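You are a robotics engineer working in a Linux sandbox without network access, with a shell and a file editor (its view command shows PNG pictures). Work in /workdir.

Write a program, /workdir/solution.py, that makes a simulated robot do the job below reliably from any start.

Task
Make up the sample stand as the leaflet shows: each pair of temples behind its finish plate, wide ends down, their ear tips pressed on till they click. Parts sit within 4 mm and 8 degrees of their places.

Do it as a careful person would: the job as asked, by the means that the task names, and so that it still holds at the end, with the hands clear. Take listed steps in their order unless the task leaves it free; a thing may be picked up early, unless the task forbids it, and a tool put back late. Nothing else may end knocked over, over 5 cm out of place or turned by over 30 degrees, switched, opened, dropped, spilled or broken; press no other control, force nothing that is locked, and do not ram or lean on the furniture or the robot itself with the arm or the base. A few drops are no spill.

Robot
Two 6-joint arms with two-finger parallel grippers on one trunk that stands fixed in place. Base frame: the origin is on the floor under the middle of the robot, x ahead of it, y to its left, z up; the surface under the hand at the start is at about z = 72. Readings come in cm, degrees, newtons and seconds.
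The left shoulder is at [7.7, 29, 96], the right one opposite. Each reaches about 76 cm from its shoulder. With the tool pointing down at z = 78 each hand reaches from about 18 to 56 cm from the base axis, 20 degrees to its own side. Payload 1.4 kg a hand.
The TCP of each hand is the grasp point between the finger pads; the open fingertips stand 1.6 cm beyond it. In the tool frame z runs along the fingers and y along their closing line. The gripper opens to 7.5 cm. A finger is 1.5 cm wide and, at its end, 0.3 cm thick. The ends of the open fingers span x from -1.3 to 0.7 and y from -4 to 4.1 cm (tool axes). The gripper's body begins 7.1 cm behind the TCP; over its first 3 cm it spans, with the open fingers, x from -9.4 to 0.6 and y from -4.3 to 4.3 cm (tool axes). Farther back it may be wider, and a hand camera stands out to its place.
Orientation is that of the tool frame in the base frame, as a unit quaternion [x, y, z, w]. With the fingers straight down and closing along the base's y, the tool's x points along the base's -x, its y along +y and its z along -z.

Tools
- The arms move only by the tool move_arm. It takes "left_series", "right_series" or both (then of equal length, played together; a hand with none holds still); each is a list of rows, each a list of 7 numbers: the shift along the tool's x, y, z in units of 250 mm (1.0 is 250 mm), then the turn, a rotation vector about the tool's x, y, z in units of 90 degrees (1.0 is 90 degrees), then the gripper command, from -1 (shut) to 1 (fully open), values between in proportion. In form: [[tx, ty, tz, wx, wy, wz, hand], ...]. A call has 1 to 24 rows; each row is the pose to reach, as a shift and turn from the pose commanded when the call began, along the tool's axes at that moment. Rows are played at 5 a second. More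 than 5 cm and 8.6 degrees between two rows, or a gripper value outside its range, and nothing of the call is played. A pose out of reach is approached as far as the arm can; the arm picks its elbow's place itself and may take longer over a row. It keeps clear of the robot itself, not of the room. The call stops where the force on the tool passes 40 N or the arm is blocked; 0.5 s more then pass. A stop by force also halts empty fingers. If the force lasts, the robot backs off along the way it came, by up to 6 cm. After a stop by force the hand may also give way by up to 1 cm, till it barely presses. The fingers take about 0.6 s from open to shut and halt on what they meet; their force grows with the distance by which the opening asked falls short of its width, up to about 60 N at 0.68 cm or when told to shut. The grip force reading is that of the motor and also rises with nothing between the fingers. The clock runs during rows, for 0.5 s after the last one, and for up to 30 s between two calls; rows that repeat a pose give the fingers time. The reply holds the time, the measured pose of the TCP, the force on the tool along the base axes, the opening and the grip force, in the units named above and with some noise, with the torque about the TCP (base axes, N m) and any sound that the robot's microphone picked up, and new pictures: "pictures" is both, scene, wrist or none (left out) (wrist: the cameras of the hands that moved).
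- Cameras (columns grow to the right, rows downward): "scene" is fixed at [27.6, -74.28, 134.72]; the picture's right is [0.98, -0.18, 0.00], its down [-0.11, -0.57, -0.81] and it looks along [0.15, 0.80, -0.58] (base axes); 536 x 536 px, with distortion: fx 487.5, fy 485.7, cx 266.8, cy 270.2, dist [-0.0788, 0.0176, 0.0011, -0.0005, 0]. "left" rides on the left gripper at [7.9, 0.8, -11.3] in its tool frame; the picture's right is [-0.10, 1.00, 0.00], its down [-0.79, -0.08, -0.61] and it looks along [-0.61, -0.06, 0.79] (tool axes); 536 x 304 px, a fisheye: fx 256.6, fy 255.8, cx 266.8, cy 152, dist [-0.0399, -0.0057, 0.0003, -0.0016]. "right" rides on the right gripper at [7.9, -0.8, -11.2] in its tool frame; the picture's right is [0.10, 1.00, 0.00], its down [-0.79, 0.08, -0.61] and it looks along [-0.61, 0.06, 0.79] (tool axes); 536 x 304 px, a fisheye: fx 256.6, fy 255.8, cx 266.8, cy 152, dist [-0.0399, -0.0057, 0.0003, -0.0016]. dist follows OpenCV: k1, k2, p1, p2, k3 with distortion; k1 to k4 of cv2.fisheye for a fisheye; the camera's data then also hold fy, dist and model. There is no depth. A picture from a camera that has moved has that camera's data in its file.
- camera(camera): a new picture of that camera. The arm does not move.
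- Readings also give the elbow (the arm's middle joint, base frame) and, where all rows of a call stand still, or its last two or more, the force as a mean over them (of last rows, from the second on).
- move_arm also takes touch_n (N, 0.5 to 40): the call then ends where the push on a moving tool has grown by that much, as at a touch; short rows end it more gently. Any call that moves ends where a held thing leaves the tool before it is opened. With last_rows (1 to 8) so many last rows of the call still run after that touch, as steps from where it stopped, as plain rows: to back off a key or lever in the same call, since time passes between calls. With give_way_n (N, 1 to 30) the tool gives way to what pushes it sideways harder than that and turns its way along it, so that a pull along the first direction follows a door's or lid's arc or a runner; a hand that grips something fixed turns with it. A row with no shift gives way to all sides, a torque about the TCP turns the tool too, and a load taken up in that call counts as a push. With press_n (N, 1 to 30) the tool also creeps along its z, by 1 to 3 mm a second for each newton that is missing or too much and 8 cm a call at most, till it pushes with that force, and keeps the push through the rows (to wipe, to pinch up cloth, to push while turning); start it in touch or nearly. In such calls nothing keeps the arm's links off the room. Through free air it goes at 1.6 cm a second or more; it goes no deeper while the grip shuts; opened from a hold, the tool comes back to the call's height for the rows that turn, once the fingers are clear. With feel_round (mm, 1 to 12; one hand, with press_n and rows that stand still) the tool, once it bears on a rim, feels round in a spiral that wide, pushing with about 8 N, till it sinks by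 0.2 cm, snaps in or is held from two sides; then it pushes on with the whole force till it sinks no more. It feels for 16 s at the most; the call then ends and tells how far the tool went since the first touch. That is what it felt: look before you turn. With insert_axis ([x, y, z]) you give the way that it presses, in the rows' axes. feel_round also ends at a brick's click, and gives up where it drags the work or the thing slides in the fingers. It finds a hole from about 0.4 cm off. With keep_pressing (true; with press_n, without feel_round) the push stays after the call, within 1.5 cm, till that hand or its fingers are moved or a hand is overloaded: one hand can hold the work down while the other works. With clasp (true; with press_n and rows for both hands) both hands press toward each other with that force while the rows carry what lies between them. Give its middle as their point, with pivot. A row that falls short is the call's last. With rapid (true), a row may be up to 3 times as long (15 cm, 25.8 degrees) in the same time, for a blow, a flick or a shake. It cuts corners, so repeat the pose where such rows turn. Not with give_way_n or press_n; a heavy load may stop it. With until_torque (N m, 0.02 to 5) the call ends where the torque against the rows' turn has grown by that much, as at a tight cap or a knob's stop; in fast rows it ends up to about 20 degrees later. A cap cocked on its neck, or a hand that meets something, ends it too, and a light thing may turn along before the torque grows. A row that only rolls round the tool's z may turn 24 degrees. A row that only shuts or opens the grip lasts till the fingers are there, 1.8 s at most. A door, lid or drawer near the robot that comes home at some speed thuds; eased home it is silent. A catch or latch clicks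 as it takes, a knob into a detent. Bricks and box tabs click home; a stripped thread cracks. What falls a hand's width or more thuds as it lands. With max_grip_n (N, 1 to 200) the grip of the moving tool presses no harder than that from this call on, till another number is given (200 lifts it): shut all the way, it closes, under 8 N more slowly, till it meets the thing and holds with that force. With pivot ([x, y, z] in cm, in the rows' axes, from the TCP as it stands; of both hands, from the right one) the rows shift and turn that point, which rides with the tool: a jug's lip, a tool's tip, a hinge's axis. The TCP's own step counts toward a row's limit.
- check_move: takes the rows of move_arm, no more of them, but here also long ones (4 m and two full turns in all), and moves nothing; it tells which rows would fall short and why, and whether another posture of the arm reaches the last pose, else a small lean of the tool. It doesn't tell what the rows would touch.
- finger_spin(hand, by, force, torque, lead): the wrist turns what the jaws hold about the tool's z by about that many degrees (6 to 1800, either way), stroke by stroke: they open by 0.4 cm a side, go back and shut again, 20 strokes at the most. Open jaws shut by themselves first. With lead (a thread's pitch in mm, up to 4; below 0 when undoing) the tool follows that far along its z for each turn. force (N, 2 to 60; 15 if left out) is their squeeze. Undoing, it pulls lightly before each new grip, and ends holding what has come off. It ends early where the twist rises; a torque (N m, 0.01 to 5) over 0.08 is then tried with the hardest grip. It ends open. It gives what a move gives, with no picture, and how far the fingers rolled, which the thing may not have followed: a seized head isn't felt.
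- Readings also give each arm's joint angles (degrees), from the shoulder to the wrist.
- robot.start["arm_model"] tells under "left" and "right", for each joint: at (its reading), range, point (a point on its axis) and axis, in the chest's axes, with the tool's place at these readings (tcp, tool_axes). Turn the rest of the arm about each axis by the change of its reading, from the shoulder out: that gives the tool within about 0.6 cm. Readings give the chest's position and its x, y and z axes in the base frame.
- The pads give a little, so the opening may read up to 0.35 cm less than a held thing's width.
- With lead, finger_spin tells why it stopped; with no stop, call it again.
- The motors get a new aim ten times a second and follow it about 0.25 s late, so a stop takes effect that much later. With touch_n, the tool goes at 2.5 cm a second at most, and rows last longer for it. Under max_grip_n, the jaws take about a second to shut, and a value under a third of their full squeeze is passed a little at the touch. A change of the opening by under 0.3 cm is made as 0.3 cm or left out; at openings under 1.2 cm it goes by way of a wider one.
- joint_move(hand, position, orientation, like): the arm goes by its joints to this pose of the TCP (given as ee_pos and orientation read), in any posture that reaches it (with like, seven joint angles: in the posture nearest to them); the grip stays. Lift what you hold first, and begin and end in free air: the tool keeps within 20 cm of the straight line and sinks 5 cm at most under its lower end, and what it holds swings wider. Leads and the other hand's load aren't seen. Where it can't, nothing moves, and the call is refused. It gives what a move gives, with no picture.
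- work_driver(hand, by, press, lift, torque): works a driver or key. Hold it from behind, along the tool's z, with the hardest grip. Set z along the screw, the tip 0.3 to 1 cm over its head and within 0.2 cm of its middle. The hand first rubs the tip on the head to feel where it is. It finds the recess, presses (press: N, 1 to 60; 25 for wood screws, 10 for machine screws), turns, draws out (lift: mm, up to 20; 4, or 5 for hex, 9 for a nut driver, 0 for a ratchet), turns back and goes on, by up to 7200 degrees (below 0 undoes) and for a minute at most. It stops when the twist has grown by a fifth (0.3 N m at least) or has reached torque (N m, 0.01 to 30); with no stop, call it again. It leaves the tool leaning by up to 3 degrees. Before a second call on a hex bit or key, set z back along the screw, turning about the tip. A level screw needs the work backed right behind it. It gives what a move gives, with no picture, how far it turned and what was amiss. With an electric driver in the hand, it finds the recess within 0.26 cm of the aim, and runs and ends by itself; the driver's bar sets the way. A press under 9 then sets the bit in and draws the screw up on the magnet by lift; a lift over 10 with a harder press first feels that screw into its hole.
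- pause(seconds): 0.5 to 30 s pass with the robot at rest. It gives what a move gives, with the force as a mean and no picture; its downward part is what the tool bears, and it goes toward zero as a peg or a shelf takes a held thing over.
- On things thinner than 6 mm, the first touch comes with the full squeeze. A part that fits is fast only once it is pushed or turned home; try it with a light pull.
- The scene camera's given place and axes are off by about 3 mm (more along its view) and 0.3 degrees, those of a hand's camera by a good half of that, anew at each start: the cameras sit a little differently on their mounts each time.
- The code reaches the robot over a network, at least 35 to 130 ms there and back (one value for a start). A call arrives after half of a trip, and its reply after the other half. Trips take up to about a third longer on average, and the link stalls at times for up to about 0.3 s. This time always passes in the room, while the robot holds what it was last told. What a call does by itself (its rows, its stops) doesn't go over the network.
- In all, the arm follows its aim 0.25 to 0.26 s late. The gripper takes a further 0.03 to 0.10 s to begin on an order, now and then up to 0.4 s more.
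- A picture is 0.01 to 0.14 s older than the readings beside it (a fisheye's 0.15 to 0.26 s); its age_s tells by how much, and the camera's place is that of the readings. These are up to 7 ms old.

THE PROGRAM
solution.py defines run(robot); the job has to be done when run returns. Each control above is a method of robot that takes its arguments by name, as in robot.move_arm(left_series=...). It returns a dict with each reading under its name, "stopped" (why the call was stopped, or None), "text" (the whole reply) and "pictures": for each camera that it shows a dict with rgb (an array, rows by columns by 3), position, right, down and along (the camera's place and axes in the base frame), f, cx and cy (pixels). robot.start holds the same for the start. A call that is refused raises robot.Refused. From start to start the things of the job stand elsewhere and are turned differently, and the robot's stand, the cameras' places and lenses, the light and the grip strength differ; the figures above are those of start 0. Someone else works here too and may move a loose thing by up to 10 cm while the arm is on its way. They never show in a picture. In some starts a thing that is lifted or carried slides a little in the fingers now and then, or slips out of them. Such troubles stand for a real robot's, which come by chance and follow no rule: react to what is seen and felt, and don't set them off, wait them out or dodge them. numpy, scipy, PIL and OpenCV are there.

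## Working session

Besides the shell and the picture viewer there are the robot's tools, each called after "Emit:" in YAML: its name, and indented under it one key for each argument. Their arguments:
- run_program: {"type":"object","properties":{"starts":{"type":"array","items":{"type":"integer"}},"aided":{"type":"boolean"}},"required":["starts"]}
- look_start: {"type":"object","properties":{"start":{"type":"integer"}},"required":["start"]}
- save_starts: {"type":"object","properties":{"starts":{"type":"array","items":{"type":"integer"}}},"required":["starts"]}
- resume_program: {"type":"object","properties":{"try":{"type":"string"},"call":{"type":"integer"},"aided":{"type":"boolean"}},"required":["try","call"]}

Start 0 reads:
clock: 0.0
left_ee_pos: [30.76, 13.14, 99.44]
left_orientation: [0.005, 1.0, 0.002, 0.005]
left_wrist_force: [-0.4, 0.3, -0.6]
left_moment: [0.02, 0.0, -0.02]
left_grip_width: 7.5
left_grip_force: 0.0
left_joint angles: [30.4, 14.1, 0.0, 85.4, 80.2, 90.5, 29.7]
left_elbow: [13.31, 25.68, 121.58]
right_ee_pos: [37.22, -22.74, 94.54]
right_orientation: [-0.003, 1.0, 0.003, -0.001]
right_wrist_force: [-0.2, -0.2, -0.4]
right_moment: [-0.02, 0.02, -0.01]
right_grip_width: 7.5
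right_grip_force: 0.0
right_joint angles: [11.4, 20.4, 0.0, 88.2, 71.4, 89.6, 11.0]
right_elbow: [17.02, -27.8, 120.69]
chest position: [-0.0, -0.01, 96.0]
chest axes: [[1.0, 0.0, 0.0], [0.0, 1.0, 0.0], [0.0, 0.0, 1.0]]
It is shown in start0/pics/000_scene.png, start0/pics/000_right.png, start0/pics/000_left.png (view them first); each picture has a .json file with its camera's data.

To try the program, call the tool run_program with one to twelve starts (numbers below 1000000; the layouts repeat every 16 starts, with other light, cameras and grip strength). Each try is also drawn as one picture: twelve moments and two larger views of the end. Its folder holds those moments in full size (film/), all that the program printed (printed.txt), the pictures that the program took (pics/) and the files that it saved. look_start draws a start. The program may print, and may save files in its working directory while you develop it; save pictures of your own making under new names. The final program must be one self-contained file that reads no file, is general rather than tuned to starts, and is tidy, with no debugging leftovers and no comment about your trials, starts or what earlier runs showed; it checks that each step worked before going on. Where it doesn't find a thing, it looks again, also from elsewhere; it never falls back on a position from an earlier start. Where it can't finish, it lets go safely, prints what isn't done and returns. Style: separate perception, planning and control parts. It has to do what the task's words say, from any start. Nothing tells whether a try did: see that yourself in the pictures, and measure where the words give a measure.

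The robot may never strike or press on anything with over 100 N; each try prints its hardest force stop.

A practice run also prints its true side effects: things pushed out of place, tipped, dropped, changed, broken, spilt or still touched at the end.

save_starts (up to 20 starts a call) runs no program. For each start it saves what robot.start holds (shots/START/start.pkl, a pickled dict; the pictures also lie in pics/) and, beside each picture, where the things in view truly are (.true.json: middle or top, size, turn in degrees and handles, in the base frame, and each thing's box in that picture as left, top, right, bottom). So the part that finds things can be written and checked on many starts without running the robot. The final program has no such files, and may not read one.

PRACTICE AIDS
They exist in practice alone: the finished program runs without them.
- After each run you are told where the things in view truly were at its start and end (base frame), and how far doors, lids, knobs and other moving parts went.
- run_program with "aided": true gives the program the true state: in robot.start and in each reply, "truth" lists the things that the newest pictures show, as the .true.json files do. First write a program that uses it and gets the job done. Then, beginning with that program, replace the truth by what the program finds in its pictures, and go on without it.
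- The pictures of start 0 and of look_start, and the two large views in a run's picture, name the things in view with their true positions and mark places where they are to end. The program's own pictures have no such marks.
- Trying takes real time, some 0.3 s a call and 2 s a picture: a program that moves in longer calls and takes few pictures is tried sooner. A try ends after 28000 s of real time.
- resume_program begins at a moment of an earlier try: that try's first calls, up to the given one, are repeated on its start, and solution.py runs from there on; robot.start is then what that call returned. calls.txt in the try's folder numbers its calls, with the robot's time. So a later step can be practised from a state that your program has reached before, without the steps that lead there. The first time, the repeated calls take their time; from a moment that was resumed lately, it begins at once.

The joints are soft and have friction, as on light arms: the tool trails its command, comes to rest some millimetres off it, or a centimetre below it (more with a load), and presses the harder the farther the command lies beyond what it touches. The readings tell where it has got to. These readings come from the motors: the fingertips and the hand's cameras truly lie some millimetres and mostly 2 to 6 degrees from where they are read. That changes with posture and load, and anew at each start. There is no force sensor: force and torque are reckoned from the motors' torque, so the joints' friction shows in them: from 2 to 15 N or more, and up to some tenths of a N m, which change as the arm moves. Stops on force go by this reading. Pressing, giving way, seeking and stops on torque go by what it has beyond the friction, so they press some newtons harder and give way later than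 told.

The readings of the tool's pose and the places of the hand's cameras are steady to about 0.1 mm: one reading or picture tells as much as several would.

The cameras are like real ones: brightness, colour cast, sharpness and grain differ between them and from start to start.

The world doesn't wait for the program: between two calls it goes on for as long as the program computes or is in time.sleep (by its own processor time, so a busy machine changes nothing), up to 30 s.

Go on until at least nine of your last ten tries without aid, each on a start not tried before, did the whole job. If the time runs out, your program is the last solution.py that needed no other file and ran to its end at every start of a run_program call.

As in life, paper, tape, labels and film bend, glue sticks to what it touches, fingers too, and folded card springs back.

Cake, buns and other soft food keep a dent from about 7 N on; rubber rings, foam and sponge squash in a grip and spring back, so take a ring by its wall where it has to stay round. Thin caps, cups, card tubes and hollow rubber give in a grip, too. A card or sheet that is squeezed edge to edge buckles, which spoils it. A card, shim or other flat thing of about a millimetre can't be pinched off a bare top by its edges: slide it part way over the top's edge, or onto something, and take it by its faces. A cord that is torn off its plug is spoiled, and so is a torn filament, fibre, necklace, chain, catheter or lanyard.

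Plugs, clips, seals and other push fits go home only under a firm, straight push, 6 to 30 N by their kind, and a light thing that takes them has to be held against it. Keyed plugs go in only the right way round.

```bash
cd /workdir; ls -laR . | head -50; for f in start0/pics/*.json; do echo $f; cat $f; echo; done; nproc; free -g; python3 -V; pip list 2>/dev/null
```

```text
.:
total 16
drwxr-xr-x  4 agent agent 4096 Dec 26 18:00 .
drwxr-xr-x 22 root  root  4096 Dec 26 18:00 ..
drwxr-xr-x  2 agent agent 4096 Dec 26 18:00 pics
drwxr-xr-x  3 agent agent 4096 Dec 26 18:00 start0

./pics:
total 8
drwxr-xr-x 2 agent agent 4096 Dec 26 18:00 .
drwxr-xr-x 4 agent agent 4096 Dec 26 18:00 ..

./start0:
total 12
drwxr-xr-x 3 agent agent 4096 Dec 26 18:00 .
drwxr-xr-x 4 agent agent 4096 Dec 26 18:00 ..
drwxr-xr-x 2 agent agent 4096 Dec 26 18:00 pics

./start0/pics:
total 912
drwxr-xr-x 2 agent agent   4096 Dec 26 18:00 .
drwxr-xr-x 3 agent agent   4096 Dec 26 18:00 ..
-rw-r--r-- 1 agent agent    274 Jan  1  1970 000_left.json
-rw-r--r-- 1 agent agent 258760 Jan  1  1970 000_left.png
-rw-r--r-- 1 agent agent    275 Jan  1  1970 000_right.json
-rw-r--r-- 1 agent agent 225038 Jan  1  1970 000_right.png
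-rw-r--r-- 1 agent agent    275 Jan  1  1970 000_scene.json
-rw-r--r-- 1 agent agent 423144 Jan  1  1970 000_scene.png
start0/pics/000_left.json
{"position": [22.79, 13.91, 110.62], "right": [0.1084, 0.9941, 0.0063], "down": [0.7801, -0.089, 0.6193], "along": [0.6162, -0.0622, -0.7851], "f": 256.6, "cx": 266.8, "cy": 152.0, "fy": 255.8, "dist": [-0.0399, -0.0057, 0.0003, -0.0016], "model": "fisheye", "age_s": 0.192}
start0/pics/000_right.json
{"position": [29.36, -23.64, 105.78], "right": [-0.1045, 0.9945, 0.0087], "down": [0.7876, 0.0774, 0.6112], "along": [0.6073, 0.0707, -0.7914], "f": 256.6, "cx": 266.8, "cy": 152.0, "fy": 255.8, "dist": [-0.0399, -0.0057, 0.0003, -0.0016], "model": "fisheye", "age_s": 0.215}
start0/pics/000_scene.json
{"position": [27.6, -74.28, 134.72], "right": [0.9831, -0.1833, 0.0], "down": [-0.1066, -0.5715, -0.8136], "along": [0.1491, 0.7999, -0.5814], "f": 487.5, "cx": 266.8, "cy": 270.2, "fy": 485.7, "dist": [-0.0788, 0.0176, 0.0011, -0.0005, 0], "model": "radial", "age_s": 0.103}
2
               total        used        free      shared  buff/cache   available
Mem:               3           0           3           0           0           3
Swap:              0           0           0
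Python 3.13.15
```

View /workdir/start0/pics/000_scene.png

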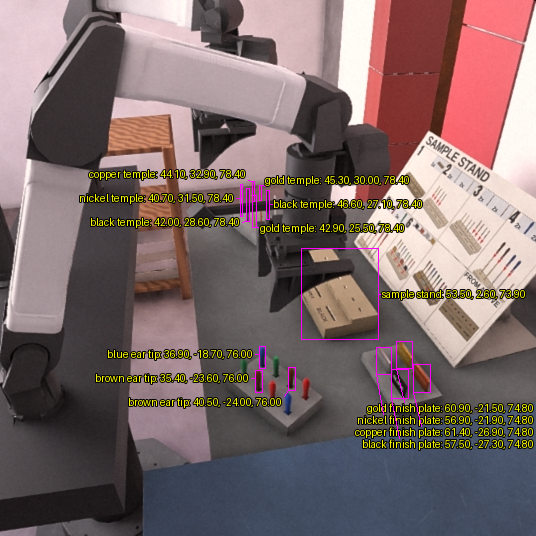

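View /workdir/start0/pics/000_right.png

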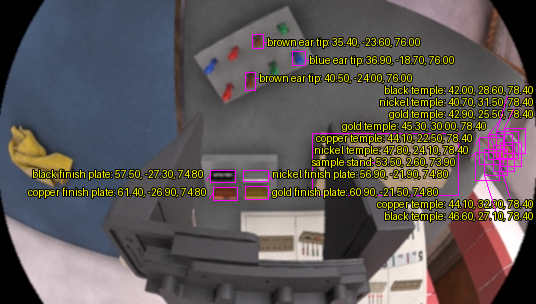

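View /workdir/start0/pics/000_left.png

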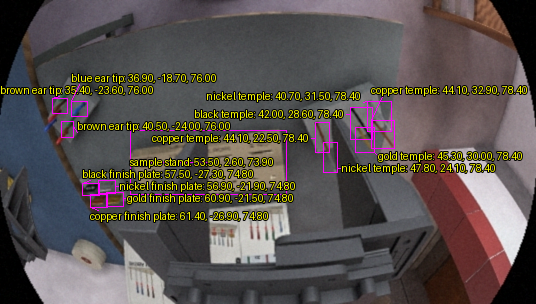

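Emit:
save_starts:
  starts: [0,1,2,3,4,5,6,7,8,9,10,11,12,13,14,15]

```text
shots/0: start.pkl, pics/000_scene.true.json, pics/000_right.true.json, pics/000_left.true.json
shots/1: start.pkl, pics/000_scene.true.json, pics/000_right.true.json, pics/000_left.true.json
shots/2: start.pkl, pics/000_scene.true.json, pics/000_right.true.json, pics/000_left.true.json
shots/3: start.pkl, pics/000_scene.true.json, pics/000_right.true.json, pics/000_left.true.json
shots/4: start.pkl, pics/000_scene.true.json, pics/000_right.true.json, pics/000_left.true.json
shots/5: start.pkl, pics/000_scene.true.json, pics/000_right.true.json, pics/000_left.true.json
shots/6: start.pkl, pics/000_scene.true.json, pics/000_right.true.json, pics/000_left.true.json
shots/7: start.pkl, pics/000_scene.true.json, pics/000_right.true.json, pics/000_left.true.json
shots/8: start.pkl, pics/000_scene.true.json, pics/000_right.true.json, pics/000_left.true.json
shots/9: start.pkl, pics/000_scene.true.json, pics/000_right.true.json, pics/000_left.true.json
shots/10: start.pkl, pics/000_scene.true.json, pics/000_right.true.json, pics/000_left.true.json
shots/11: start.pkl, pics/000_scene.true.json, pics/000_right.true.json, pics/000_left.true.json
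shots/12: start.pkl, pics/000_scene.true.json, pics/000_right.true.json, pics/000_left.true.json
shots/13: start.pkl, pics/000_scene.true.json, pics/000_right.true.json, pics/000_left.true.json
shots/14: start.pkl, pics/000_scene.true.json, pics/000_right.true.json, pics/000_left.true.json
shots/15: start.pkl, pics/000_scene.true.json, pics/000_right.true.json, pics/000_left.true.json
```

```bash
cd /workdir; ls shots/0/pics; cat shots/0/pics/000_scene.true.json; echo; cat shots/0/pics/000_right.true.json; python3 -c "
import pickle
d=pickle.load(open('shots/0/start.pkl','rb'))
for k,v in d.items():
    if k=='pictures':
        for c,p in v.items(): print(c,{a:(b if a!='rgb' else b.shape) for a,b in p.items()})
    else: print(k,':',v)
"; python3 -c "import numpy,scipy,cv2,PIL;print(numpy.__version__,scipy.__version__,cv2.__version__,PIL.__version__)"; python3 -c "import matplotlib" ; python3 -c "import torch"; python3 -c "import sklearn"; which gcc g++
```

```text
000_left.json
000_left.png
000_left.true.json
000_right.json
000_right.png
000_right.true.json
000_scene.json
000_scene.png
000_scene.true.json
{"time_s": 0.0, "things": [{"name": "sample stand", "centre": [53.5, 2.6, 73.9], "size": [29.2, 10.4, 3.8], "yaw": -85.0, "tilt": 0, "foot_top_z": [72.0, 75.8], "box": [301, 248, 378, 339]}, {"name": "gold finish plate", "centre": [60.9, -21.5, 74.8], "size": [4.0, 0.3, 3.2], "yaw": -84.0, "tilt": 0, "foot_top_z": [73.2, 76.4], "box": [396, 341, 412, 368]}, {"name": "gold temple", "centre": [45.3, 30.0, 78.4], "size": [0.6, 0.2, 10.4], "yaw": -67.0, "tilt": 2, "foot_top_z": [73.2, 83.6], "box": [259, 185, 261, 200]}, {"name": "gold temple", "centre": [42.9, 25.5, 78.4], "size": [0.6, 0.2, 10.4], "yaw": -67.0, "tilt": 2, "foot_top_z": [73.2, 83.6], "box": [252, 195,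 256, 227]}, {"name": "nickel finish plate", "centre": [56.9, -21.9, 74.8], "size": [4.0, 0.3, 3.2], "yaw": -84.0, "tilt": 0, "foot_top_z": [73.2, 76.4], "box": [376, 347, 391, 374]}, {"name": "nickel temple", "centre": [40.7, 31.5, 78.4], "size": [0.6, 0.2, 10.4], "yaw": -67.0, "tilt": 2, "foot_top_z": [73.2, 83.6], "box": [240, 184, 242, 216]}, {"name": "nickel temple", "centre": [47.8, 24.1, 78.4], "size": [0.6, 0.2, 10.4], "yaw": -67.0, "tilt": 2, "foot_top_z": [73.2, 83.6]}, {"name": "copper finish plate", "centre": [61.4, -26.9, 74.8], "size": [4.0, 0.3, 3.2], "yaw": -84.0, "tilt": 0, "foot_top_z": [73.2, 76.4], "box": [413, 364, 430, 392]}, {"name": "copper temple", "centre": [44.1, 22.5, 78.4], "size": [0.6, 0.2, 10.4], "yaw": -67.0, "tilt": 2, "foot_top_z": [73.2, 83.6]}, {"name": "copper temple", "centre": [44.1, 32.9, 78.4], "size": [0.6, 0.2, 10.4], "yaw": -67.0, "tilt": 2, "foot_top_z": [73.2, 83.6], "box": [252, 181, 254, 201]}, {"name": "black finish plate", "centre": [57.5, -27.3, 74.8], "size": [4.0, 0.3, 3.2], "yaw": -84.0, "tilt": 0, "foot_top_z": [73.2, 76.4], "box": [391, 369, 408, 398]}, {"name": "black temple", "centre": [46.6, 27.1, 78.4], "size": [0.6, 0.2, 10.4], "yaw": -67.0, "tilt": 2, "foot_top_z": [73.2, 83.6], "box": [266, 190, 269, 219]}, {"name": "black temple", "centre": [42.0, 28.6, 78.4], "size": [0.6, 0.2, 10.4], "yaw": -67.0, "tilt": 2, "foot_top_z": [73.2, 83.6], "box": [246, 188, 249, 221]}, {"name": "brown ear tip", "centre": [35.4, -23.6, 76.0], "size": [1.0, 0.7, 5.6], "yaw": -56.0, "tilt": 0, "foot_top_z": [73.2, 78.8], "box": [255, 370, 262, 392]}, {"name": "brown ear tip", "centre": [40.5, -24.0, 76.0], "size": [1.0, 0.7, 5.6], "yaw": -56.0, "tilt": 0, "foot_top_z": [73.2, 78.8], "box": [288, 367, 295, 390]}, {"name": "blue ear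 tip", "centre": [36.9, -18.7, 76.0], "size": [1.0, 0.7, 5.6], "yaw": -56.0, "tilt": 0, "foot_top_z": [73.2, 78.8], "box": [259, 346, 265, 368]}]}
{"time_s": 0.0, "things": [{"name": "sample stand", "centre": [53.5, 2.6, 73.9], "size": [29.2, 10.4, 3.8], "yaw": -85.0, "tilt": 0, "foot_top_z": [72.0, 75.8], "box": [312, 133, 458, 195]}, {"name": "gold finish plate", "centre": [60.9, -21.5, 74.8], "size": [4.0, 0.3, 3.2], "yaw": -84.0, "tilt": 0, "foot_top_z": [73.2, 76.4], "box": [245, 186, 268, 199]}, {"name": "gold temple", "centre": [45.3, 30.0, 78.4], "size": [0.6, 0.2, 10.4], "yaw": -67.0, "tilt": 2, "foot_top_z": [73.2, 83.6], "box": [493, 145, 514, 171]}, {"name": "gold temple", "centre": [42.9, 25.5, 78.4], "size": [0.6, 0.2, 10.4], "yaw": -67.0, "tilt": 2, "foot_top_z": [73.2, 83.6], "box": [488, 134, 512, 159]}, {"name": "nickel finish plate", "centre": [56.9, -21.9, 74.8], "size": [4.0, 0.3, 3.2], "yaw": -84.0, "tilt": 0, "foot_top_z": [73.2, 76.4], "box": [243, 170, 268, 181]}, {"name": "nickel temple", "centre": [40.7, 31.5, 78.4], "size": [0.6, 0.2, 10.4], "yaw": -67.0, "tilt": 2, "foot_top_z": [73.2, 83.6], "box": [504, 128, 525, 153]}, {"name": "nickel temple", "centre": [47.8, 24.1, 78.4], "size": [0.6, 0.2, 10.4], "yaw": -67.0, "tilt": 2, "foot_top_z": [73.2, 83.6], "box": [475, 152, 499, 180]}, {"name": "copper finish plate", "centre": [61.4, -26.9, 74.8], "size": [4.0, 0.3, 3.2], "yaw": -84.0, "tilt": 0, "foot_top_z": [73.2, 76.4], "box": [213, 187, 237, 200]}, {"name": "copper temple", "centre": [44.1, 22.5, 78.4], "size": [0.6, 0.2, 10.4], "yaw": -67.0, "tilt": 2, "foot_top_z": [73.2, 83.6], "box": [479, 137, 503, 164]}, {"name": "copper temple", "centre": [44.1, 32.9, 78.4], "size": [0.6, 0.2, 10.4], "yaw": -67.0, "tilt": 2, "foot_top_z": [73.2, 83.6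], "box": [500, 142, 521, 166]}, {"name": "black finish plate", "centre": [57.5, -27.3, 74.8], "size": [4.0, 0.3, 3.2], "yaw": -84.0, "tilt": 0, "foot_top_z": [73.2, 76.4], "box": [210, 170, 235, 182]}, {"name": "black temple", "centre": [46.6, 27.1, 78.4], "size": [0.6, 0.2, 10.4], "yaw": -67.0, "tilt": 2, "foot_top_z": [73.2, 83.6], "box": [484, 149, 507, 175]}, {"name": "black temple", "centre": [42.0, 28.6, 78.4], "size": [0.6, 0.2, 10.4], "yaw": -67.0, "tilt": 2, "foot_top_z": [73.2, 83.6], "box": [496, 131, 518, 158]}, {"name": "brown ear tip", "centre": [35.4, -23.6, 76.0], "size": [1.0, 0.7, 5.6], "yaw": -56.0, "tilt": 0, "foot_top_z": [73.2, 78.8], "box": [252, 34, 263, 48]}, {"name": "brown ear tip", "centre": [40.5, -24.0, 76.0], "size": [1.0, 0.7, 5.6], "yaw": -56.0, "tilt": 0, "foot_top_z": [73.2, 78.8], "box": [245, 72, 255, 90]}, {"name": "blue ear tip", "centre": [36.9, -18.7, 76.0], "size": [1.0, 0.7, 5.6], "yaw": -56.0, "tilt": 0, "foot_top_z": [73.2, 78.8], "box": [292, 51, 305, 65]}]}stopped : None
text : clock: 0.0
left_ee_pos: [30.76, 13.14, 99.44]
left_orientation: [0.005, 1.0, 0.002, 0.005]
left_wrist_force: [-0.4, 0.3, -0.6]
left_moment: [0.02, 0.0, -0.02]
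left_grip_width: 7.5
left_grip_force: 0.0
left_joint angles: [30.4, 14.1, 0.0, 85.4, 80.2, 90.5, 29.7]
left_elbow: [13.31, 25.68, 121.58]
right_ee_pos: [37.22, -22.74, 94.54]
right_orientation: [-0.003, 1.0, 0.003, -0.001]
right_wrist_force: [-0.2, -0.2, -0.4]
right_moment: [-0.02, 0.02, -0.01]
right_grip_width: 7.5
right_grip_force: 0.0
right_joint angles: [11.4, 20.4, 0.0, 88.2, 71.4, 89.6, 11.0]
right_elbow: [17.02, -27.8, 120.69]
chest position: [-0.0, -0.01, 96.0]
chest axes: [[1.0, 0.0, 0.0], [0.0, 1.0, 0.0], [0.0, 0.0, 1.0]]
clock : 0.0
left_ee_pos : [30.76, 13.14, 99.44]
left_orientation : [0.005, 1.0, 0.002, 0.005]
left_wrist_force : [-0.4, 0.3, -0.6]
left_moment : [0.02, 0.0, -0.02]
left_grip_width : 7.5
left_grip_force : 0.0
left_joint angles : [30.4, 14.1, 0.0, 85.4, 80.2, 90.5, 29.7]
left_elbow : [13.31, 25.68, 121.58]
right_ee_pos : [37.22, -22.74, 94.54]
right_orientation : [-0.003, 1.0, 0.003, -0.001]
right_wrist_force : [-0.2, -0.2, -0.4]
right_moment : [-0.02, 0.02, -0.01]
right_grip_width : 7.5
right_grip_force : 0.0
right_joint angles : [11.4, 20.4, 0.0, 88.2, 71.4, 89.6, 11.0]
right_elbow : [17.02, -27.8, 120.69]
chest position : [-0.0, -0.01, 96.0]
chest axes : [[1.0, 0.0, 0.0], [0.0, 1.0, 0.0], [0.0, 0.0, 1.0]]
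scene {'position': array([ 27.6 , -74.28, 134.72]), 'right': array([ 0.9831, -0.1833,  0.    ]), 'down': array([-0.1066, -0.5715, -0.8136]), 'along': array([ 0.1491,  0.7999, -0.5814]), 'f': 487.5, 'cx': 266.8, 'cy': 270.2, 'fy': 485.7, 'dist': array([-0.0788,  0.0176,  0.0011, -0.0005,  0.    ]), 'model': 'radial', 'age_s': 0.103, 'rgb': (536, 536, 3)}
right {'position': array([ 29.36, -23.64, 105.78]), 'right': array([-0.1045,  0.9945,  0.0087]), 'down': array([0.7876, 0.0774, 0.6112]), 'along': array([ 0.6073,  0.0707, -0.7914]), 'f': 256.6, 'cx': 266.8, 'cy': 152.0, 'fy': 255.8, 'dist': array([-0.0399, -0.0057,  0.0003, -0.0016]), 'model': 'fisheye', 'age_s': 0.215, 'rgb': (304, 536, 3)}
left {'position': array([ 22.79,  13.91, 110.62]), 'right': array([0.1084, 0.9941, 0.0063]), 'down': array([ 0.7801, -0.089 ,  0.6193]), 'along': array([ 0.6162, -0.0622, -0.7851]), 'f': 256.6, 'cx': 266.8, 'cy': 152.0, 'fy': 255.8, 'dist': array([-0.0399, -0.0057,  0.0003, -0.0016]), 'model': 'fisheye', 'age_s': 0.192, 'rgb': (304, 536, 3)}
arm_model : {'left': {'at': [30.36, 14.05, 0.0, 85.37, 80.2, 90.49, 29.73], 'range': [[-148.0, 173.0], [-88.0, 118.0], [0.0, 0.0], [2.0, 175.0], [-88.0, 88.0], [2.0, 178.0], [-118.0, 118.0]], 'point': [[6.0, 30.0, -4.09], [7.72, 28.99, 0.0], [7.72, 28.99, 0.0], [13.26, 25.75, 25.61], [34.96, 13.03, 27.52], [38.41, 11.01, 20.14], [35.04, 13.02, 16.59]], 'axis': [[0.0, 0.0, -1.0], [0.5055, 0.8628, 0.0], [0.0, 0.0, 0.0], [0.5055, 0.8628, 0.0], [0.5055, 0.8628, 0.0], [0.8628, -0.5055, 0.0066], [-0.0101, -0.004, 0.9999]], 'slides': [False, False, False, False, False, False, False], 'tcp': [30.77, 13.13, 3.44], 'tool_axes': [[-0.9999, 0.0111, -0.01], [0.0111, 0.9999, 0.0042], [0.0101, 0.004, -0.9999]]}, 'right': {'at': [11.39, 20.44, 0.0, 88.21, 71.35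, 89.57, 10.97], 'range': [[-148.0, 173.0], [-88.0, 118.0], [0.0, 0.0], [2.0, 175.0], [-88.0, 88.0], [2.0, 178.0], [-118.0, 118.0]], 'point': [[6.0, -30.0, -4.09], [7.96, -29.6, 0.0], [7.96, -29.6, 0.0], [17.0, -27.78, 24.74], [41.64, -22.82, 22.58], [45.51, -22.04, 15.18], [41.63, -22.79, 11.65]], 'axis': [[0.0, 0.0, 1.0], [-0.1975, 0.9803, 0.0], [0.0, 0.0, 0.0], [-0.1975, 0.9803, 0.0], [-0.1975, 0.9803, 0.0], [-0.9803, -0.1975, 0.0001], [-0.0016, 0.0073, -1.0]], 'slides': [False, False, False, False, False, False, False], 'tcp': [37.21, -22.73, -1.44], 'tool_axes': [[-1.0, -0.0074, 0.0015], [-0.0074, 0.9999, 0.0073], [-0.0016, 0.0073, -1.0]]}}
2.3.5 1.16.1 4.12.0 12.3.0Traceback (most recent call last):
  File "<string>", line 1, in <module>
    import matplotlib
ModuleNotFoundError: No module named 'matplotlib'
Traceback (most recent call last):
  File "<string>", line 1, in <module>
    import torch
ModuleNotFoundError: No module named 'torch'
Traceback (most recent call last):
  File "<string>", line 1, in <module>
    import sklearn
ModuleNotFoundError: No module named 'sklearn'
which: no gcc in (/usr/local/sbin:/usr/local/bin:/usr/sbin:/usr/bin:/sbin:/bin)
which: no g++ in (/usr/local/sbin:/usr/local/bin:/usr/sbin:/usr/bin:/sbin:/bin)
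```

```bash
cd /workdir; mkdir -p v; cat > mont.py <<'E'
import pickle,cv2,numpy as np,sys
def load(s): return pickle.load(open(f'shots/{s}/start.pkl','rb'))
for k in range(0,16,4):
    ims=[cv2.resize(load(s)['scene']['rgb'],None,fx=1.5,fy=1.5,interpolation=cv2.INTER_CUBIC) for s in range(k,k+4)]
    m=np.vstack([np.hstack(ims[:2]),np.hstack(ims[2:])])
    cv2.imwrite(f'v/scene_{k}.png',m[...,::-1])
im=load(0)['scene']['rgb'][120:440,220:536]
cv2.imwrite('v/s0big.png',cv2.resize(im,None,fx=4,fy=4,interpolation=cv2.INTER_CUBIC)[...,::-1])
E
python3 mont.py
```

```text
Traceback (most recent call last):
  File "/workdir/mont.py", line 4, in <module>
    ims=[cv2.resize(load(s)['scene']['rgb'],None,fx=1.5,fy=1.5,interpolation=cv2.INTER_CUBIC) for s in range(k,k+4)]
                    ~~~~~~~^^^^^^^^^
KeyError: 'scene'
```

View /workdir/v/s0big.png

```text
The path /workdir/v/s0big.png does not exist. Please provide a valid path.
```

View /workdir/v/scene_0.png

```text
The path /workdir/v/scene_0.png does not exist. Please provide a valid path.
```

```bash
cd /workdir; sed -i "s/load(\([s0]\))\['scene'\]/load(\1)['pictures']['scene']/" mont.py; python3 mont.py
```

```text
(no output)
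```

View /workdir/v/s0big.png

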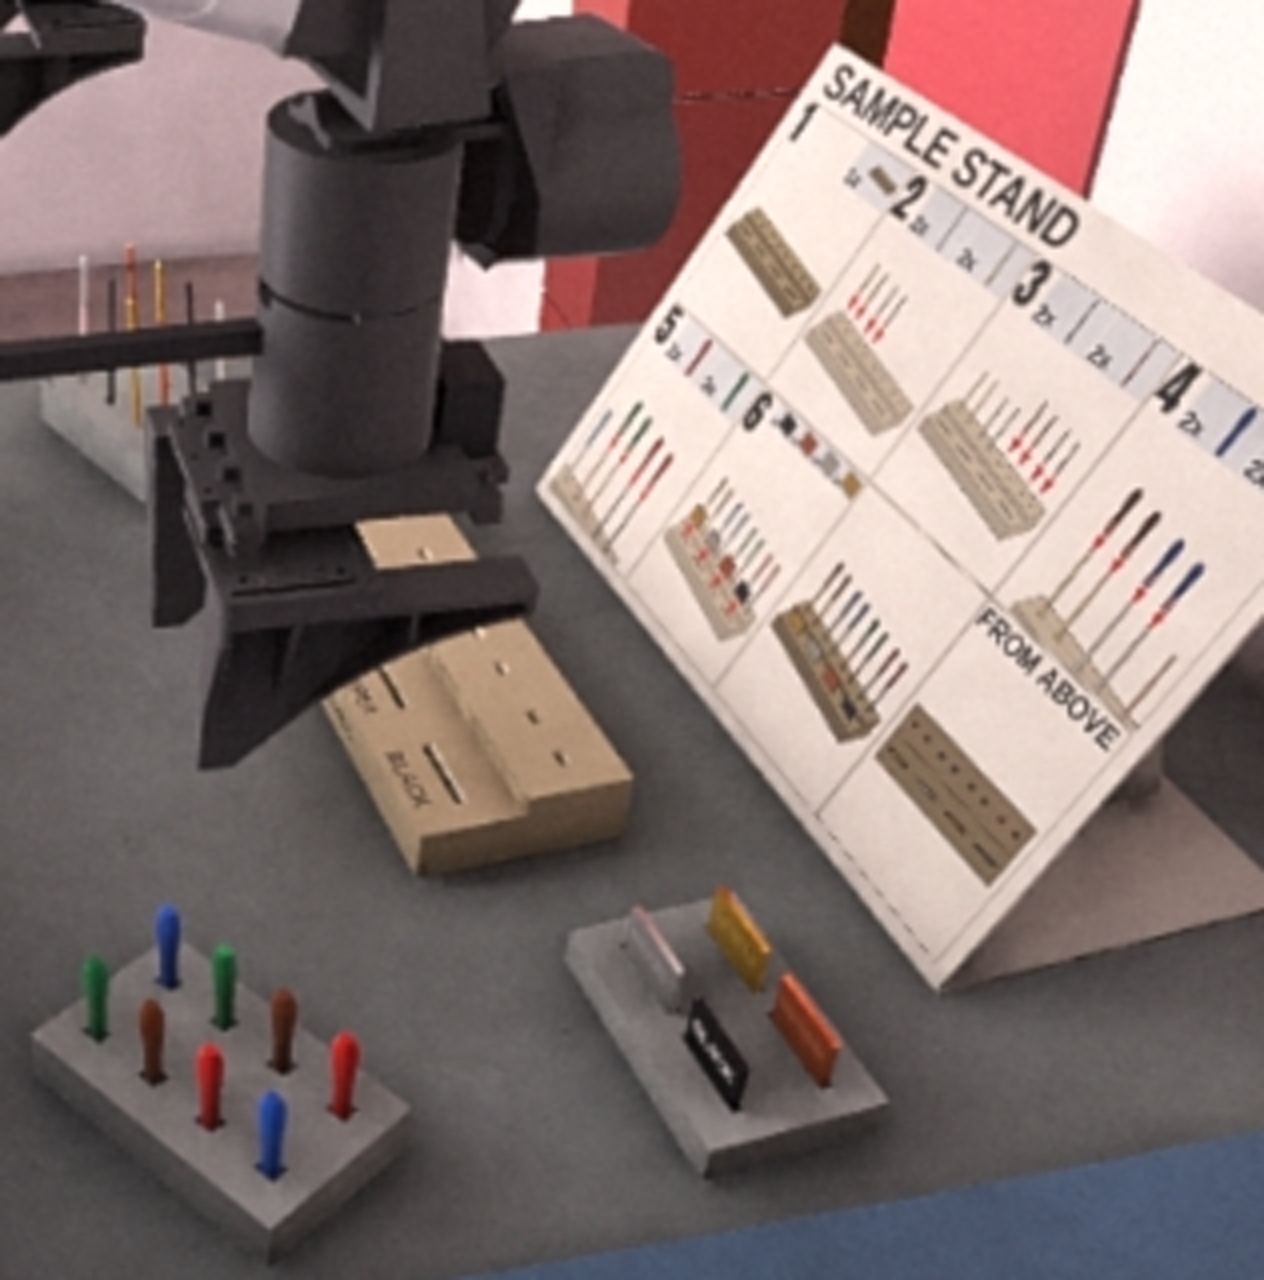

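View /workdir/v/scene_0.png

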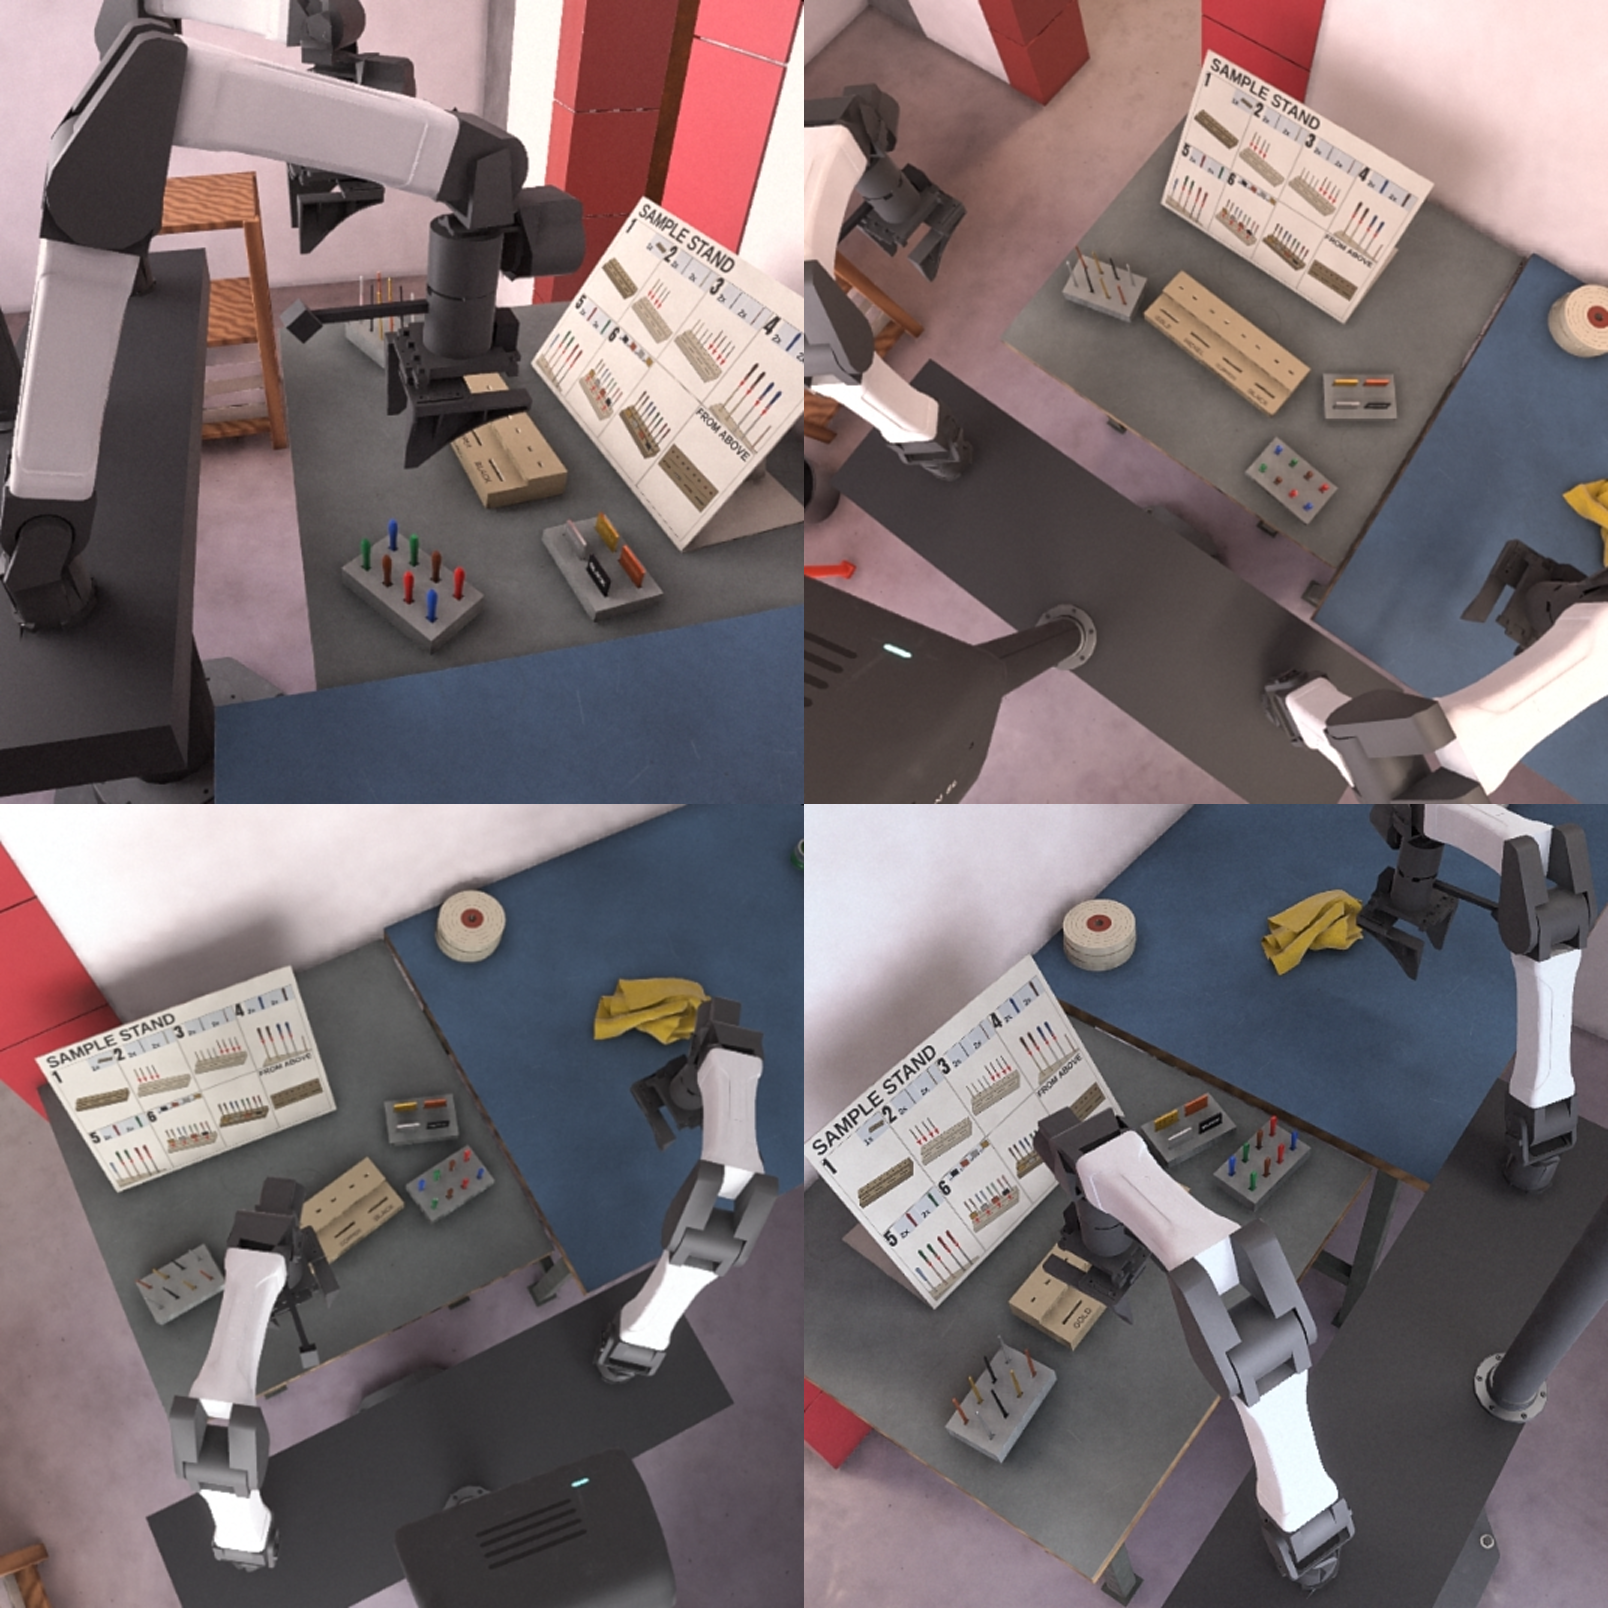

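```bash
cd /workdir; cat > tr.py <<'E'
import json,pickle,numpy as np
def truth(s):
    T={}
    for c in('scene','left','right'):
        for t in json.load(open(f'shots/{s}/pics/000_{c}.true.json'))['things']:
            T[(t['name'],tuple(t['centre']))]=t
    return list(T.values())
if __name__=='__main__':
  for s in range(16):
    d=pickle.load(open(f'shots/{s}/start.pkl','rb'))
    print('---',s,'L',d['left_ee_pos'],'R',d['right_ee_pos'],'scene',d['pictures']['scene']['position'],d['pictures']['scene']['f'],d['pictures']['left']['f'],d['pictures']['right']['f'],d['chest position'],d['chest axes'][0])
    T=truth(s)
    for k in('stand','plate','temple','tip'):
        L=[t for t in T if k in t['name']]
        if L: print(' ',k,len(L),np.mean([t['centre'] for t in L],0).round(1),set(t['yaw'] for t in L),set(tuple(t['size']) for t in L), set(t['name'].split()[0] for t in L))
    print('  other',[t['name'] for t in T if not any(k in t['name'] for k in('stand','plate','temple','tip'))])
E
python3 tr.py
python3 - <<'E'
import pickle,cv2,numpy as np
def load(s): return pickle.load(open(f'/workdir/shots/{s}/start.pkl','rb'))
ims=[cv2.resize(load(s)['pictures']['scene']['rgb'],(480,480),interpolation=cv2.INTER_AREA) for s in range(4,16)]
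m=np.vstack([np.hstack(ims[i:i+4]) for i in range(0,12,4)])
cv2.imwrite('/workdir/v/scenes.png',m[...,::-1])
E
```

```text
--- 0 L [30.76, 13.14, 99.44] R [37.22, -22.74, 94.54] scene [ 27.6  -74.28 134.72] 487.5 256.6 256.6 [-0.0, -0.01, 96.0] [1.0, 0.0, 0.0]
  stand 1 [53.5  2.6 73.9] {-85.0} {(29.2, 10.4, 3.8)} {'sample'}
  plate 4 [ 59.2 -24.4  74.8] {-84.0} {(4.0, 0.3, 3.2)} {'gold', 'copper', 'black', 'nickel'}
  temple 8 [44.2 27.8 78.4] {-67.0} {(0.6, 0.2, 10.4)} {'gold', 'copper', 'black', 'nickel'}
  tip 3 [ 37.6 -22.1  76. ] {-56.0} {(1.0, 0.7, 5.6)} {'brown', 'blue'}
  other []
--- 1 L [24.97, 48.11, 99.55] R [27.53, -44.3, 100.41] scene [ 13.84 -10.91 180.76] 425.9 256.6 256.6 [-0.01, -0.01, 96.0] [1.0, 0.0, 0.0]
  stand 1 [48.6  8.2 73.9] {-96.0} {(29.2, 10.4, 3.8)} {'sample'}
  plate 4 [ 53.8 -16.5  74.8] {-56.0} {(4.0, 0.3, 3.2)} {'gold', 'copper', 'black', 'nickel'}
  temple 8 [45.2 32.2 78.4] {-77.0} {(0.6, 0.2, 10.4)} {'gold', 'copper', 'black', 'nickel'}
  tip 3 [ 35.4 -13.   76. ] {-97.0} {(1.0, 0.7, 5.6)} {'brown', 'blue'}
  other []
--- 2 L [31.99, 8.53, 94.72] R [31.45, -53.95, 94.77] scene [ 11.47   4.54 213.53] 551.4 256.6 256.6 [-0.01, 0.01, 96.0] [1.0, 0.0, 0.0]
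  stand 1 [47.5  1.9 73.9] {-78.0} {(29.2, 10.4, 3.8)} {'sample'}
  plate 4 [ 58.6 -23.4  74.8] {-109.0} {(4.0, 0.3, 3.2)} {'gold', 'copper', 'black', 'nickel'}
  temple 8 [49.3 26.8 78.4] {-85.0} {(0.6, 0.2, 10.4)} {'gold', 'copper', 'black', 'nickel'}
  tip 3 [ 45.7 -20.7  76. ] {-82.0} {(1.0, 0.7, 5.6)} {'brown', 'blue'}
  other []
--- 3 L [36.11, 15.88, 94.58] R [33.23, -51.27, 94.72] scene [  2.28  56.   194.86] 655.9 256.6 256.6 [-0.0, -0.01, 96.0] [1.0, 0.0, 0.0]
  stand 1 [52.1  5.8 73.9] {-90.0} {(29.2, 10.4, 3.8)} {'sample'}
  plate 4 [ 53.8 -18.8  74.8] {-114.0} {(4.0, 0.3, 3.2)} {'gold', 'copper', 'black', 'nickel'}
  temple 8 [49.5 31.6 78.4] {-85.0} {(0.6, 0.2, 10.4)} {'gold', 'copper', 'black', 'nickel'}
  tip 3 [ 41.6 -17.6  76. ] {-98.0} {(1.0, 0.7, 5.6)} {'brown', 'blue'}
  other []
--- 4 L [35.54, 47.75, 94.79] R [38.08, -25.59, 94.52] scene [ -0.61  31.09 212.68] 655.9 256.6 256.6 [0.0, -0.01, 95.99] [1.0, 0.0, 0.0]
  stand 1 [52.  -3.5 73.9] {-103.0} {(29.2, 10.4, 3.8)} {'sample'}
  plate 4 [ 62.2 -28.3  74.8] {-84.0} {(4.0, 0.3, 3.2)} {'gold', 'copper', 'black', 'nickel'}
  temple 8 [47.2 21.5 78.4] {-121.0} {(0.6, 0.2, 10.4)} {'gold', 'copper', 'black', 'nickel'}
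  tip 3 [ 44.7 -27.9  76. ] {-113.0} {(1.0, 0.7, 5.6)} {'brown', 'blue'}
  other []
--- 5 L [26.98, 45.01, 101.27] R [29.05, -16.19, 99.88] scene [ 21.96  24.78 179.6 ] 509.8 256.6 256.6 [0.01, 0.02, 96.0] [1.0, 0.0, 0.0]
  stand 1 [64.   3.4 73.9] {-85.0} {(29.2, 10.4, 3.8)} {'sample'}
  plate 4 [ 66.2 -22.   74.8] {-115.0} {(4.0, 0.3, 3.2)} {'gold', 'copper', 'black', 'nickel'}
  temple 8 [49.  20.2 78.4] {-75.0} {(0.6, 0.2, 10.4)} {'gold', 'copper', 'black', 'nickel'}
  tip 3 [ 45.2 -17.2  76. ] {-98.0} {(1.0, 0.7, 5.6)} {'brown', 'blue'}
  other []
--- 6 L [26.82, 45.68, 100.36] R [30.48, -13.29, 96.8] scene [ 10.15  22.59 177.43] 483.8 256.6 256.6 [0.01, -0.0, 95.99] [1.0, 0.0, 0.0]
  stand 1 [41.4  1.5 73.9] {163.0} {(29.2, 10.4, 3.8)} {'sample'}
  plate 4 [ 51.1 -18.5  74.8] {-90.0} {(4.0, 0.3, 3.2)} {'gold', 'copper', 'black', 'nickel'}
  temple 8 [49.1 24.3 78.4] {-94.0} {(0.6, 0.2, 10.4)} {'gold', 'copper', 'black', 'nickel'}
  tip 3 [ 37.9 -15.6  76. ] {-78.0} {(1.0, 0.7, 5.6)} {'brown', 'blue'}
  other []
--- 7 L [31.32, 11.05, 97.79] R [32.59, -52.2, 94.48] scene [ 36.96  72.04 136.03] 421.1 256.6 256.6 [-0.0, -0.0, 95.98] [1.0, 0.0, 0.0]
  stand 1 [61.1  1.8 73.9] {-89.0} {(29.2, 10.4, 3.8)} {'sample'}
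  plate 4 [ 62.2 -23.4  74.8] {-73.0} {(4.0, 0.3, 3.2)} {'gold', 'copper', 'black', 'nickel'}
  temple 8 [41.8 26.8 78.4] {-93.0} {(0.6, 0.2, 10.4)} {'gold', 'copper', 'black', 'nickel'}
  tip 3 [ 50.3 -11.2  76. ] {-95.0} {(1.0, 0.7, 5.6)} {'brown', 'blue'}
  other []
--- 8 L [27.87, 44.46, 100.17] R [30.21, -54.95, 94.82] scene [ 12.55 -13.19 183.59] 430.9 256.6 256.6 [-0.02, -0.0, 96.0] [1.0, 0.0, 0.0]
  stand 1 [63.2 -2.8 73.9] {-85.0} {(29.2, 10.4, 3.8)} {'sample'}
  plate 4 [ 65.8 -29.6  74.8] {-71.0} {(4.0, 0.3, 3.2)} {'gold', 'copper', 'black', 'nickel'}
  temple 8 [49.7 21.1 78.4] {-86.0} {(0.6, 0.2, 10.4)} {'gold', 'copper', 'black', 'nickel'}
  tip 3 [ 47.9 -16.1  76. ] {-67.0} {(1.0, 0.7, 5.6)} {'brown', 'blue'}
  other []
--- 9 L [28.77, 56.19, 94.7] R [35.67, -48.22, 94.91] scene [ 25.01  -5.59 188.91] 438.5 256.6 256.6 [-0.02, 0.0, 96.0] [1.0, 0.0, 0.0]
  stand 1 [51.6 12.2 73.9] {52.0} {(29.2, 10.4, 3.8)} {'sample'}
  plate 4 [ 63.2 -12.7  74.8] {-77.0} {(4.0, 0.3, 3.2)} {'gold', 'copper', 'black', 'nickel'}
  temple 8 [57.5 36.7 78.4] {-104.0} {(0.6, 0.2, 10.4)} {'gold', 'copper', 'black', 'nickel'}
  tip 3 [ 47.5 -11.1  76. ] {-103.0} {(1.0, 0.7, 5.6)} {'brown', 'blue'}
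  other []
--- 10 L [35.42, 17.34, 94.65] R [34.39, -50.32, 94.77] scene [ 19.44  14.23 178.92] 433.3 256.6 256.6 [0.0, 0.01, 96.01] [1.0, 0.0, 0.0]
  stand 1 [48.1  7.1 73.9] {-47.0} {(29.2, 10.4, 3.8)} {'sample'}
  plate 4 [ 56.2 -16.5  74.8] {-88.0} {(4.0, 0.3, 3.2)} {'gold', 'copper', 'black', 'nickel'}
  temple 8 [49.1 33.1 78.4] {-106.0} {(0.6, 0.2, 10.4)} {'gold', 'copper', 'black', 'nickel'}
  tip 3 [ 41.5 -16.8  76. ] {-118.0} {(1.0, 0.7, 5.6)} {'brown', 'blue'}
  other []
--- 11 L [30.95, 11.41, 94.82] R [33.97, -19.73, 94.54] scene [ 23.24 -72.03 136.33] 459.2 256.6 256.6 [0.01, -0.01, 96.01] [1.0, 0.0, 0.0]
  stand 1 [43.9 -3.6 73.9] {-83.0} {(29.2, 10.4, 3.8)} {'sample'}
  plate 4 [ 46.  -29.2  74.8] {-92.0} {(4.0, 0.3, 3.2)} {'gold', 'copper', 'black', 'nickel'}
  temple 8 [38.2 23.1 78.4] {-101.0} {(0.6, 0.2, 10.4)} {'gold', 'copper', 'black', 'nickel'}
  tip 3 [ 28.1 -17.1  76. ] {-61.0} {(1.0, 0.7, 5.6)} {'brown', 'blue'}
  other []
--- 12 L [26.28, 7.73, 99.29] R [25.48, -47.41, 100.94] scene [ 29.99  -4.86 179.2 ] 378.9 256.6 256.6 [0.0, -0.02, 96.0] [1.0, 0.0, 0.0]
  stand 1 [53.   3.5 73.9] {-85.0} {(29.2, 10.4, 3.8)} {'sample'}
  plate 4 [ 59.3 -23.4  74.8] {-90.0} {(4.0, 0.3, 3.2)} {'gold', 'copper', 'black', 'nickel'}
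  temple 8 [39.8 25.3 78.4] {-96.0} {(0.6, 0.2, 10.4)} {'gold', 'copper', 'black', 'nickel'}
  tip 3 [ 46.7 -21.7  76. ] {-86.0} {(1.0, 0.7, 5.6)} {'brown', 'blue'}
  other []
--- 13 L [24.2, 48.9, 97.32] R [27.82, -43.56, 96.24] scene [ 24.77   5.06 185.99] 483.9 256.6 256.6 [0.01, -0.0, 96.0] [1.0, 0.0, 0.0]
  stand 1 [54.7 11.6 73.9] {-107.0} {(29.2, 10.4, 3.8)} {'sample'}
  plate 4 [ 61.6 -12.4  74.8] {-98.0} {(4.0, 0.3, 3.2)} {'gold', 'copper', 'black', 'nickel'}
  temple 8 [54.  35.4 78.4] {-91.0} {(0.6, 0.2, 10.4)} {'gold', 'copper', 'black', 'nickel'}
  tip 3 [ 50.2 -13.5  76. ] {-97.0} {(1.0, 0.7, 5.6)} {'brown', 'blue'}
  other []
--- 14 L [33.75, 51.24, 94.77] R [25.6, -47.48, 99.84] scene [  9.82  -4.6  182.94] 369.2 256.6 256.6 [0.02, -0.0, 96.0] [1.0, 0.0, 0.0]
  stand 1 [50.3  2.8 73.9] {-82.0} {(29.2, 10.4, 3.8)} {'sample'}
  plate 4 [ 56.2 -25.4  74.8] {-90.0} {(4.0, 0.3, 3.2)} {'gold', 'copper', 'black', 'nickel'}
  temple 5 [55.1 25.6 78.4] {-116.0} {(0.6, 0.2, 10.4)} {'gold', 'copper', 'black', 'nickel'}
  tip 6 [ 45.3 -23.1  76. ] {-99.0} {(1.0, 0.7, 5.6)} {'brown', 'blue', 'green'}
  other []
--- 15 L [26.78, 45.52, 99.67] R [31.8, -52.98, 94.76] scene [ 25.77 -11.8  187.87] 426.6 256.6 256.6 [0.01, 0.0, 95.99] [1.0, 0.0, 0.0]
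  stand 1 [63.7  2.1 73.9] {-93.0} {(29.2, 10.4, 3.8)} {'sample'}
  plate 4 [ 60.2 -22.3  74.8] {-102.0} {(4.0, 0.3, 3.2)} {'gold', 'copper', 'black', 'nickel'}
  temple 8 [53.4 27.3 78.4] {-83.0} {(0.6, 0.2, 10.4)} {'gold', 'copper', 'black', 'nickel'}
  tip 3 [ 45.  -19.1  76. ] {-95.0} {(1.0, 0.7, 5.6)} {'brown', 'blue'}
  other []
```

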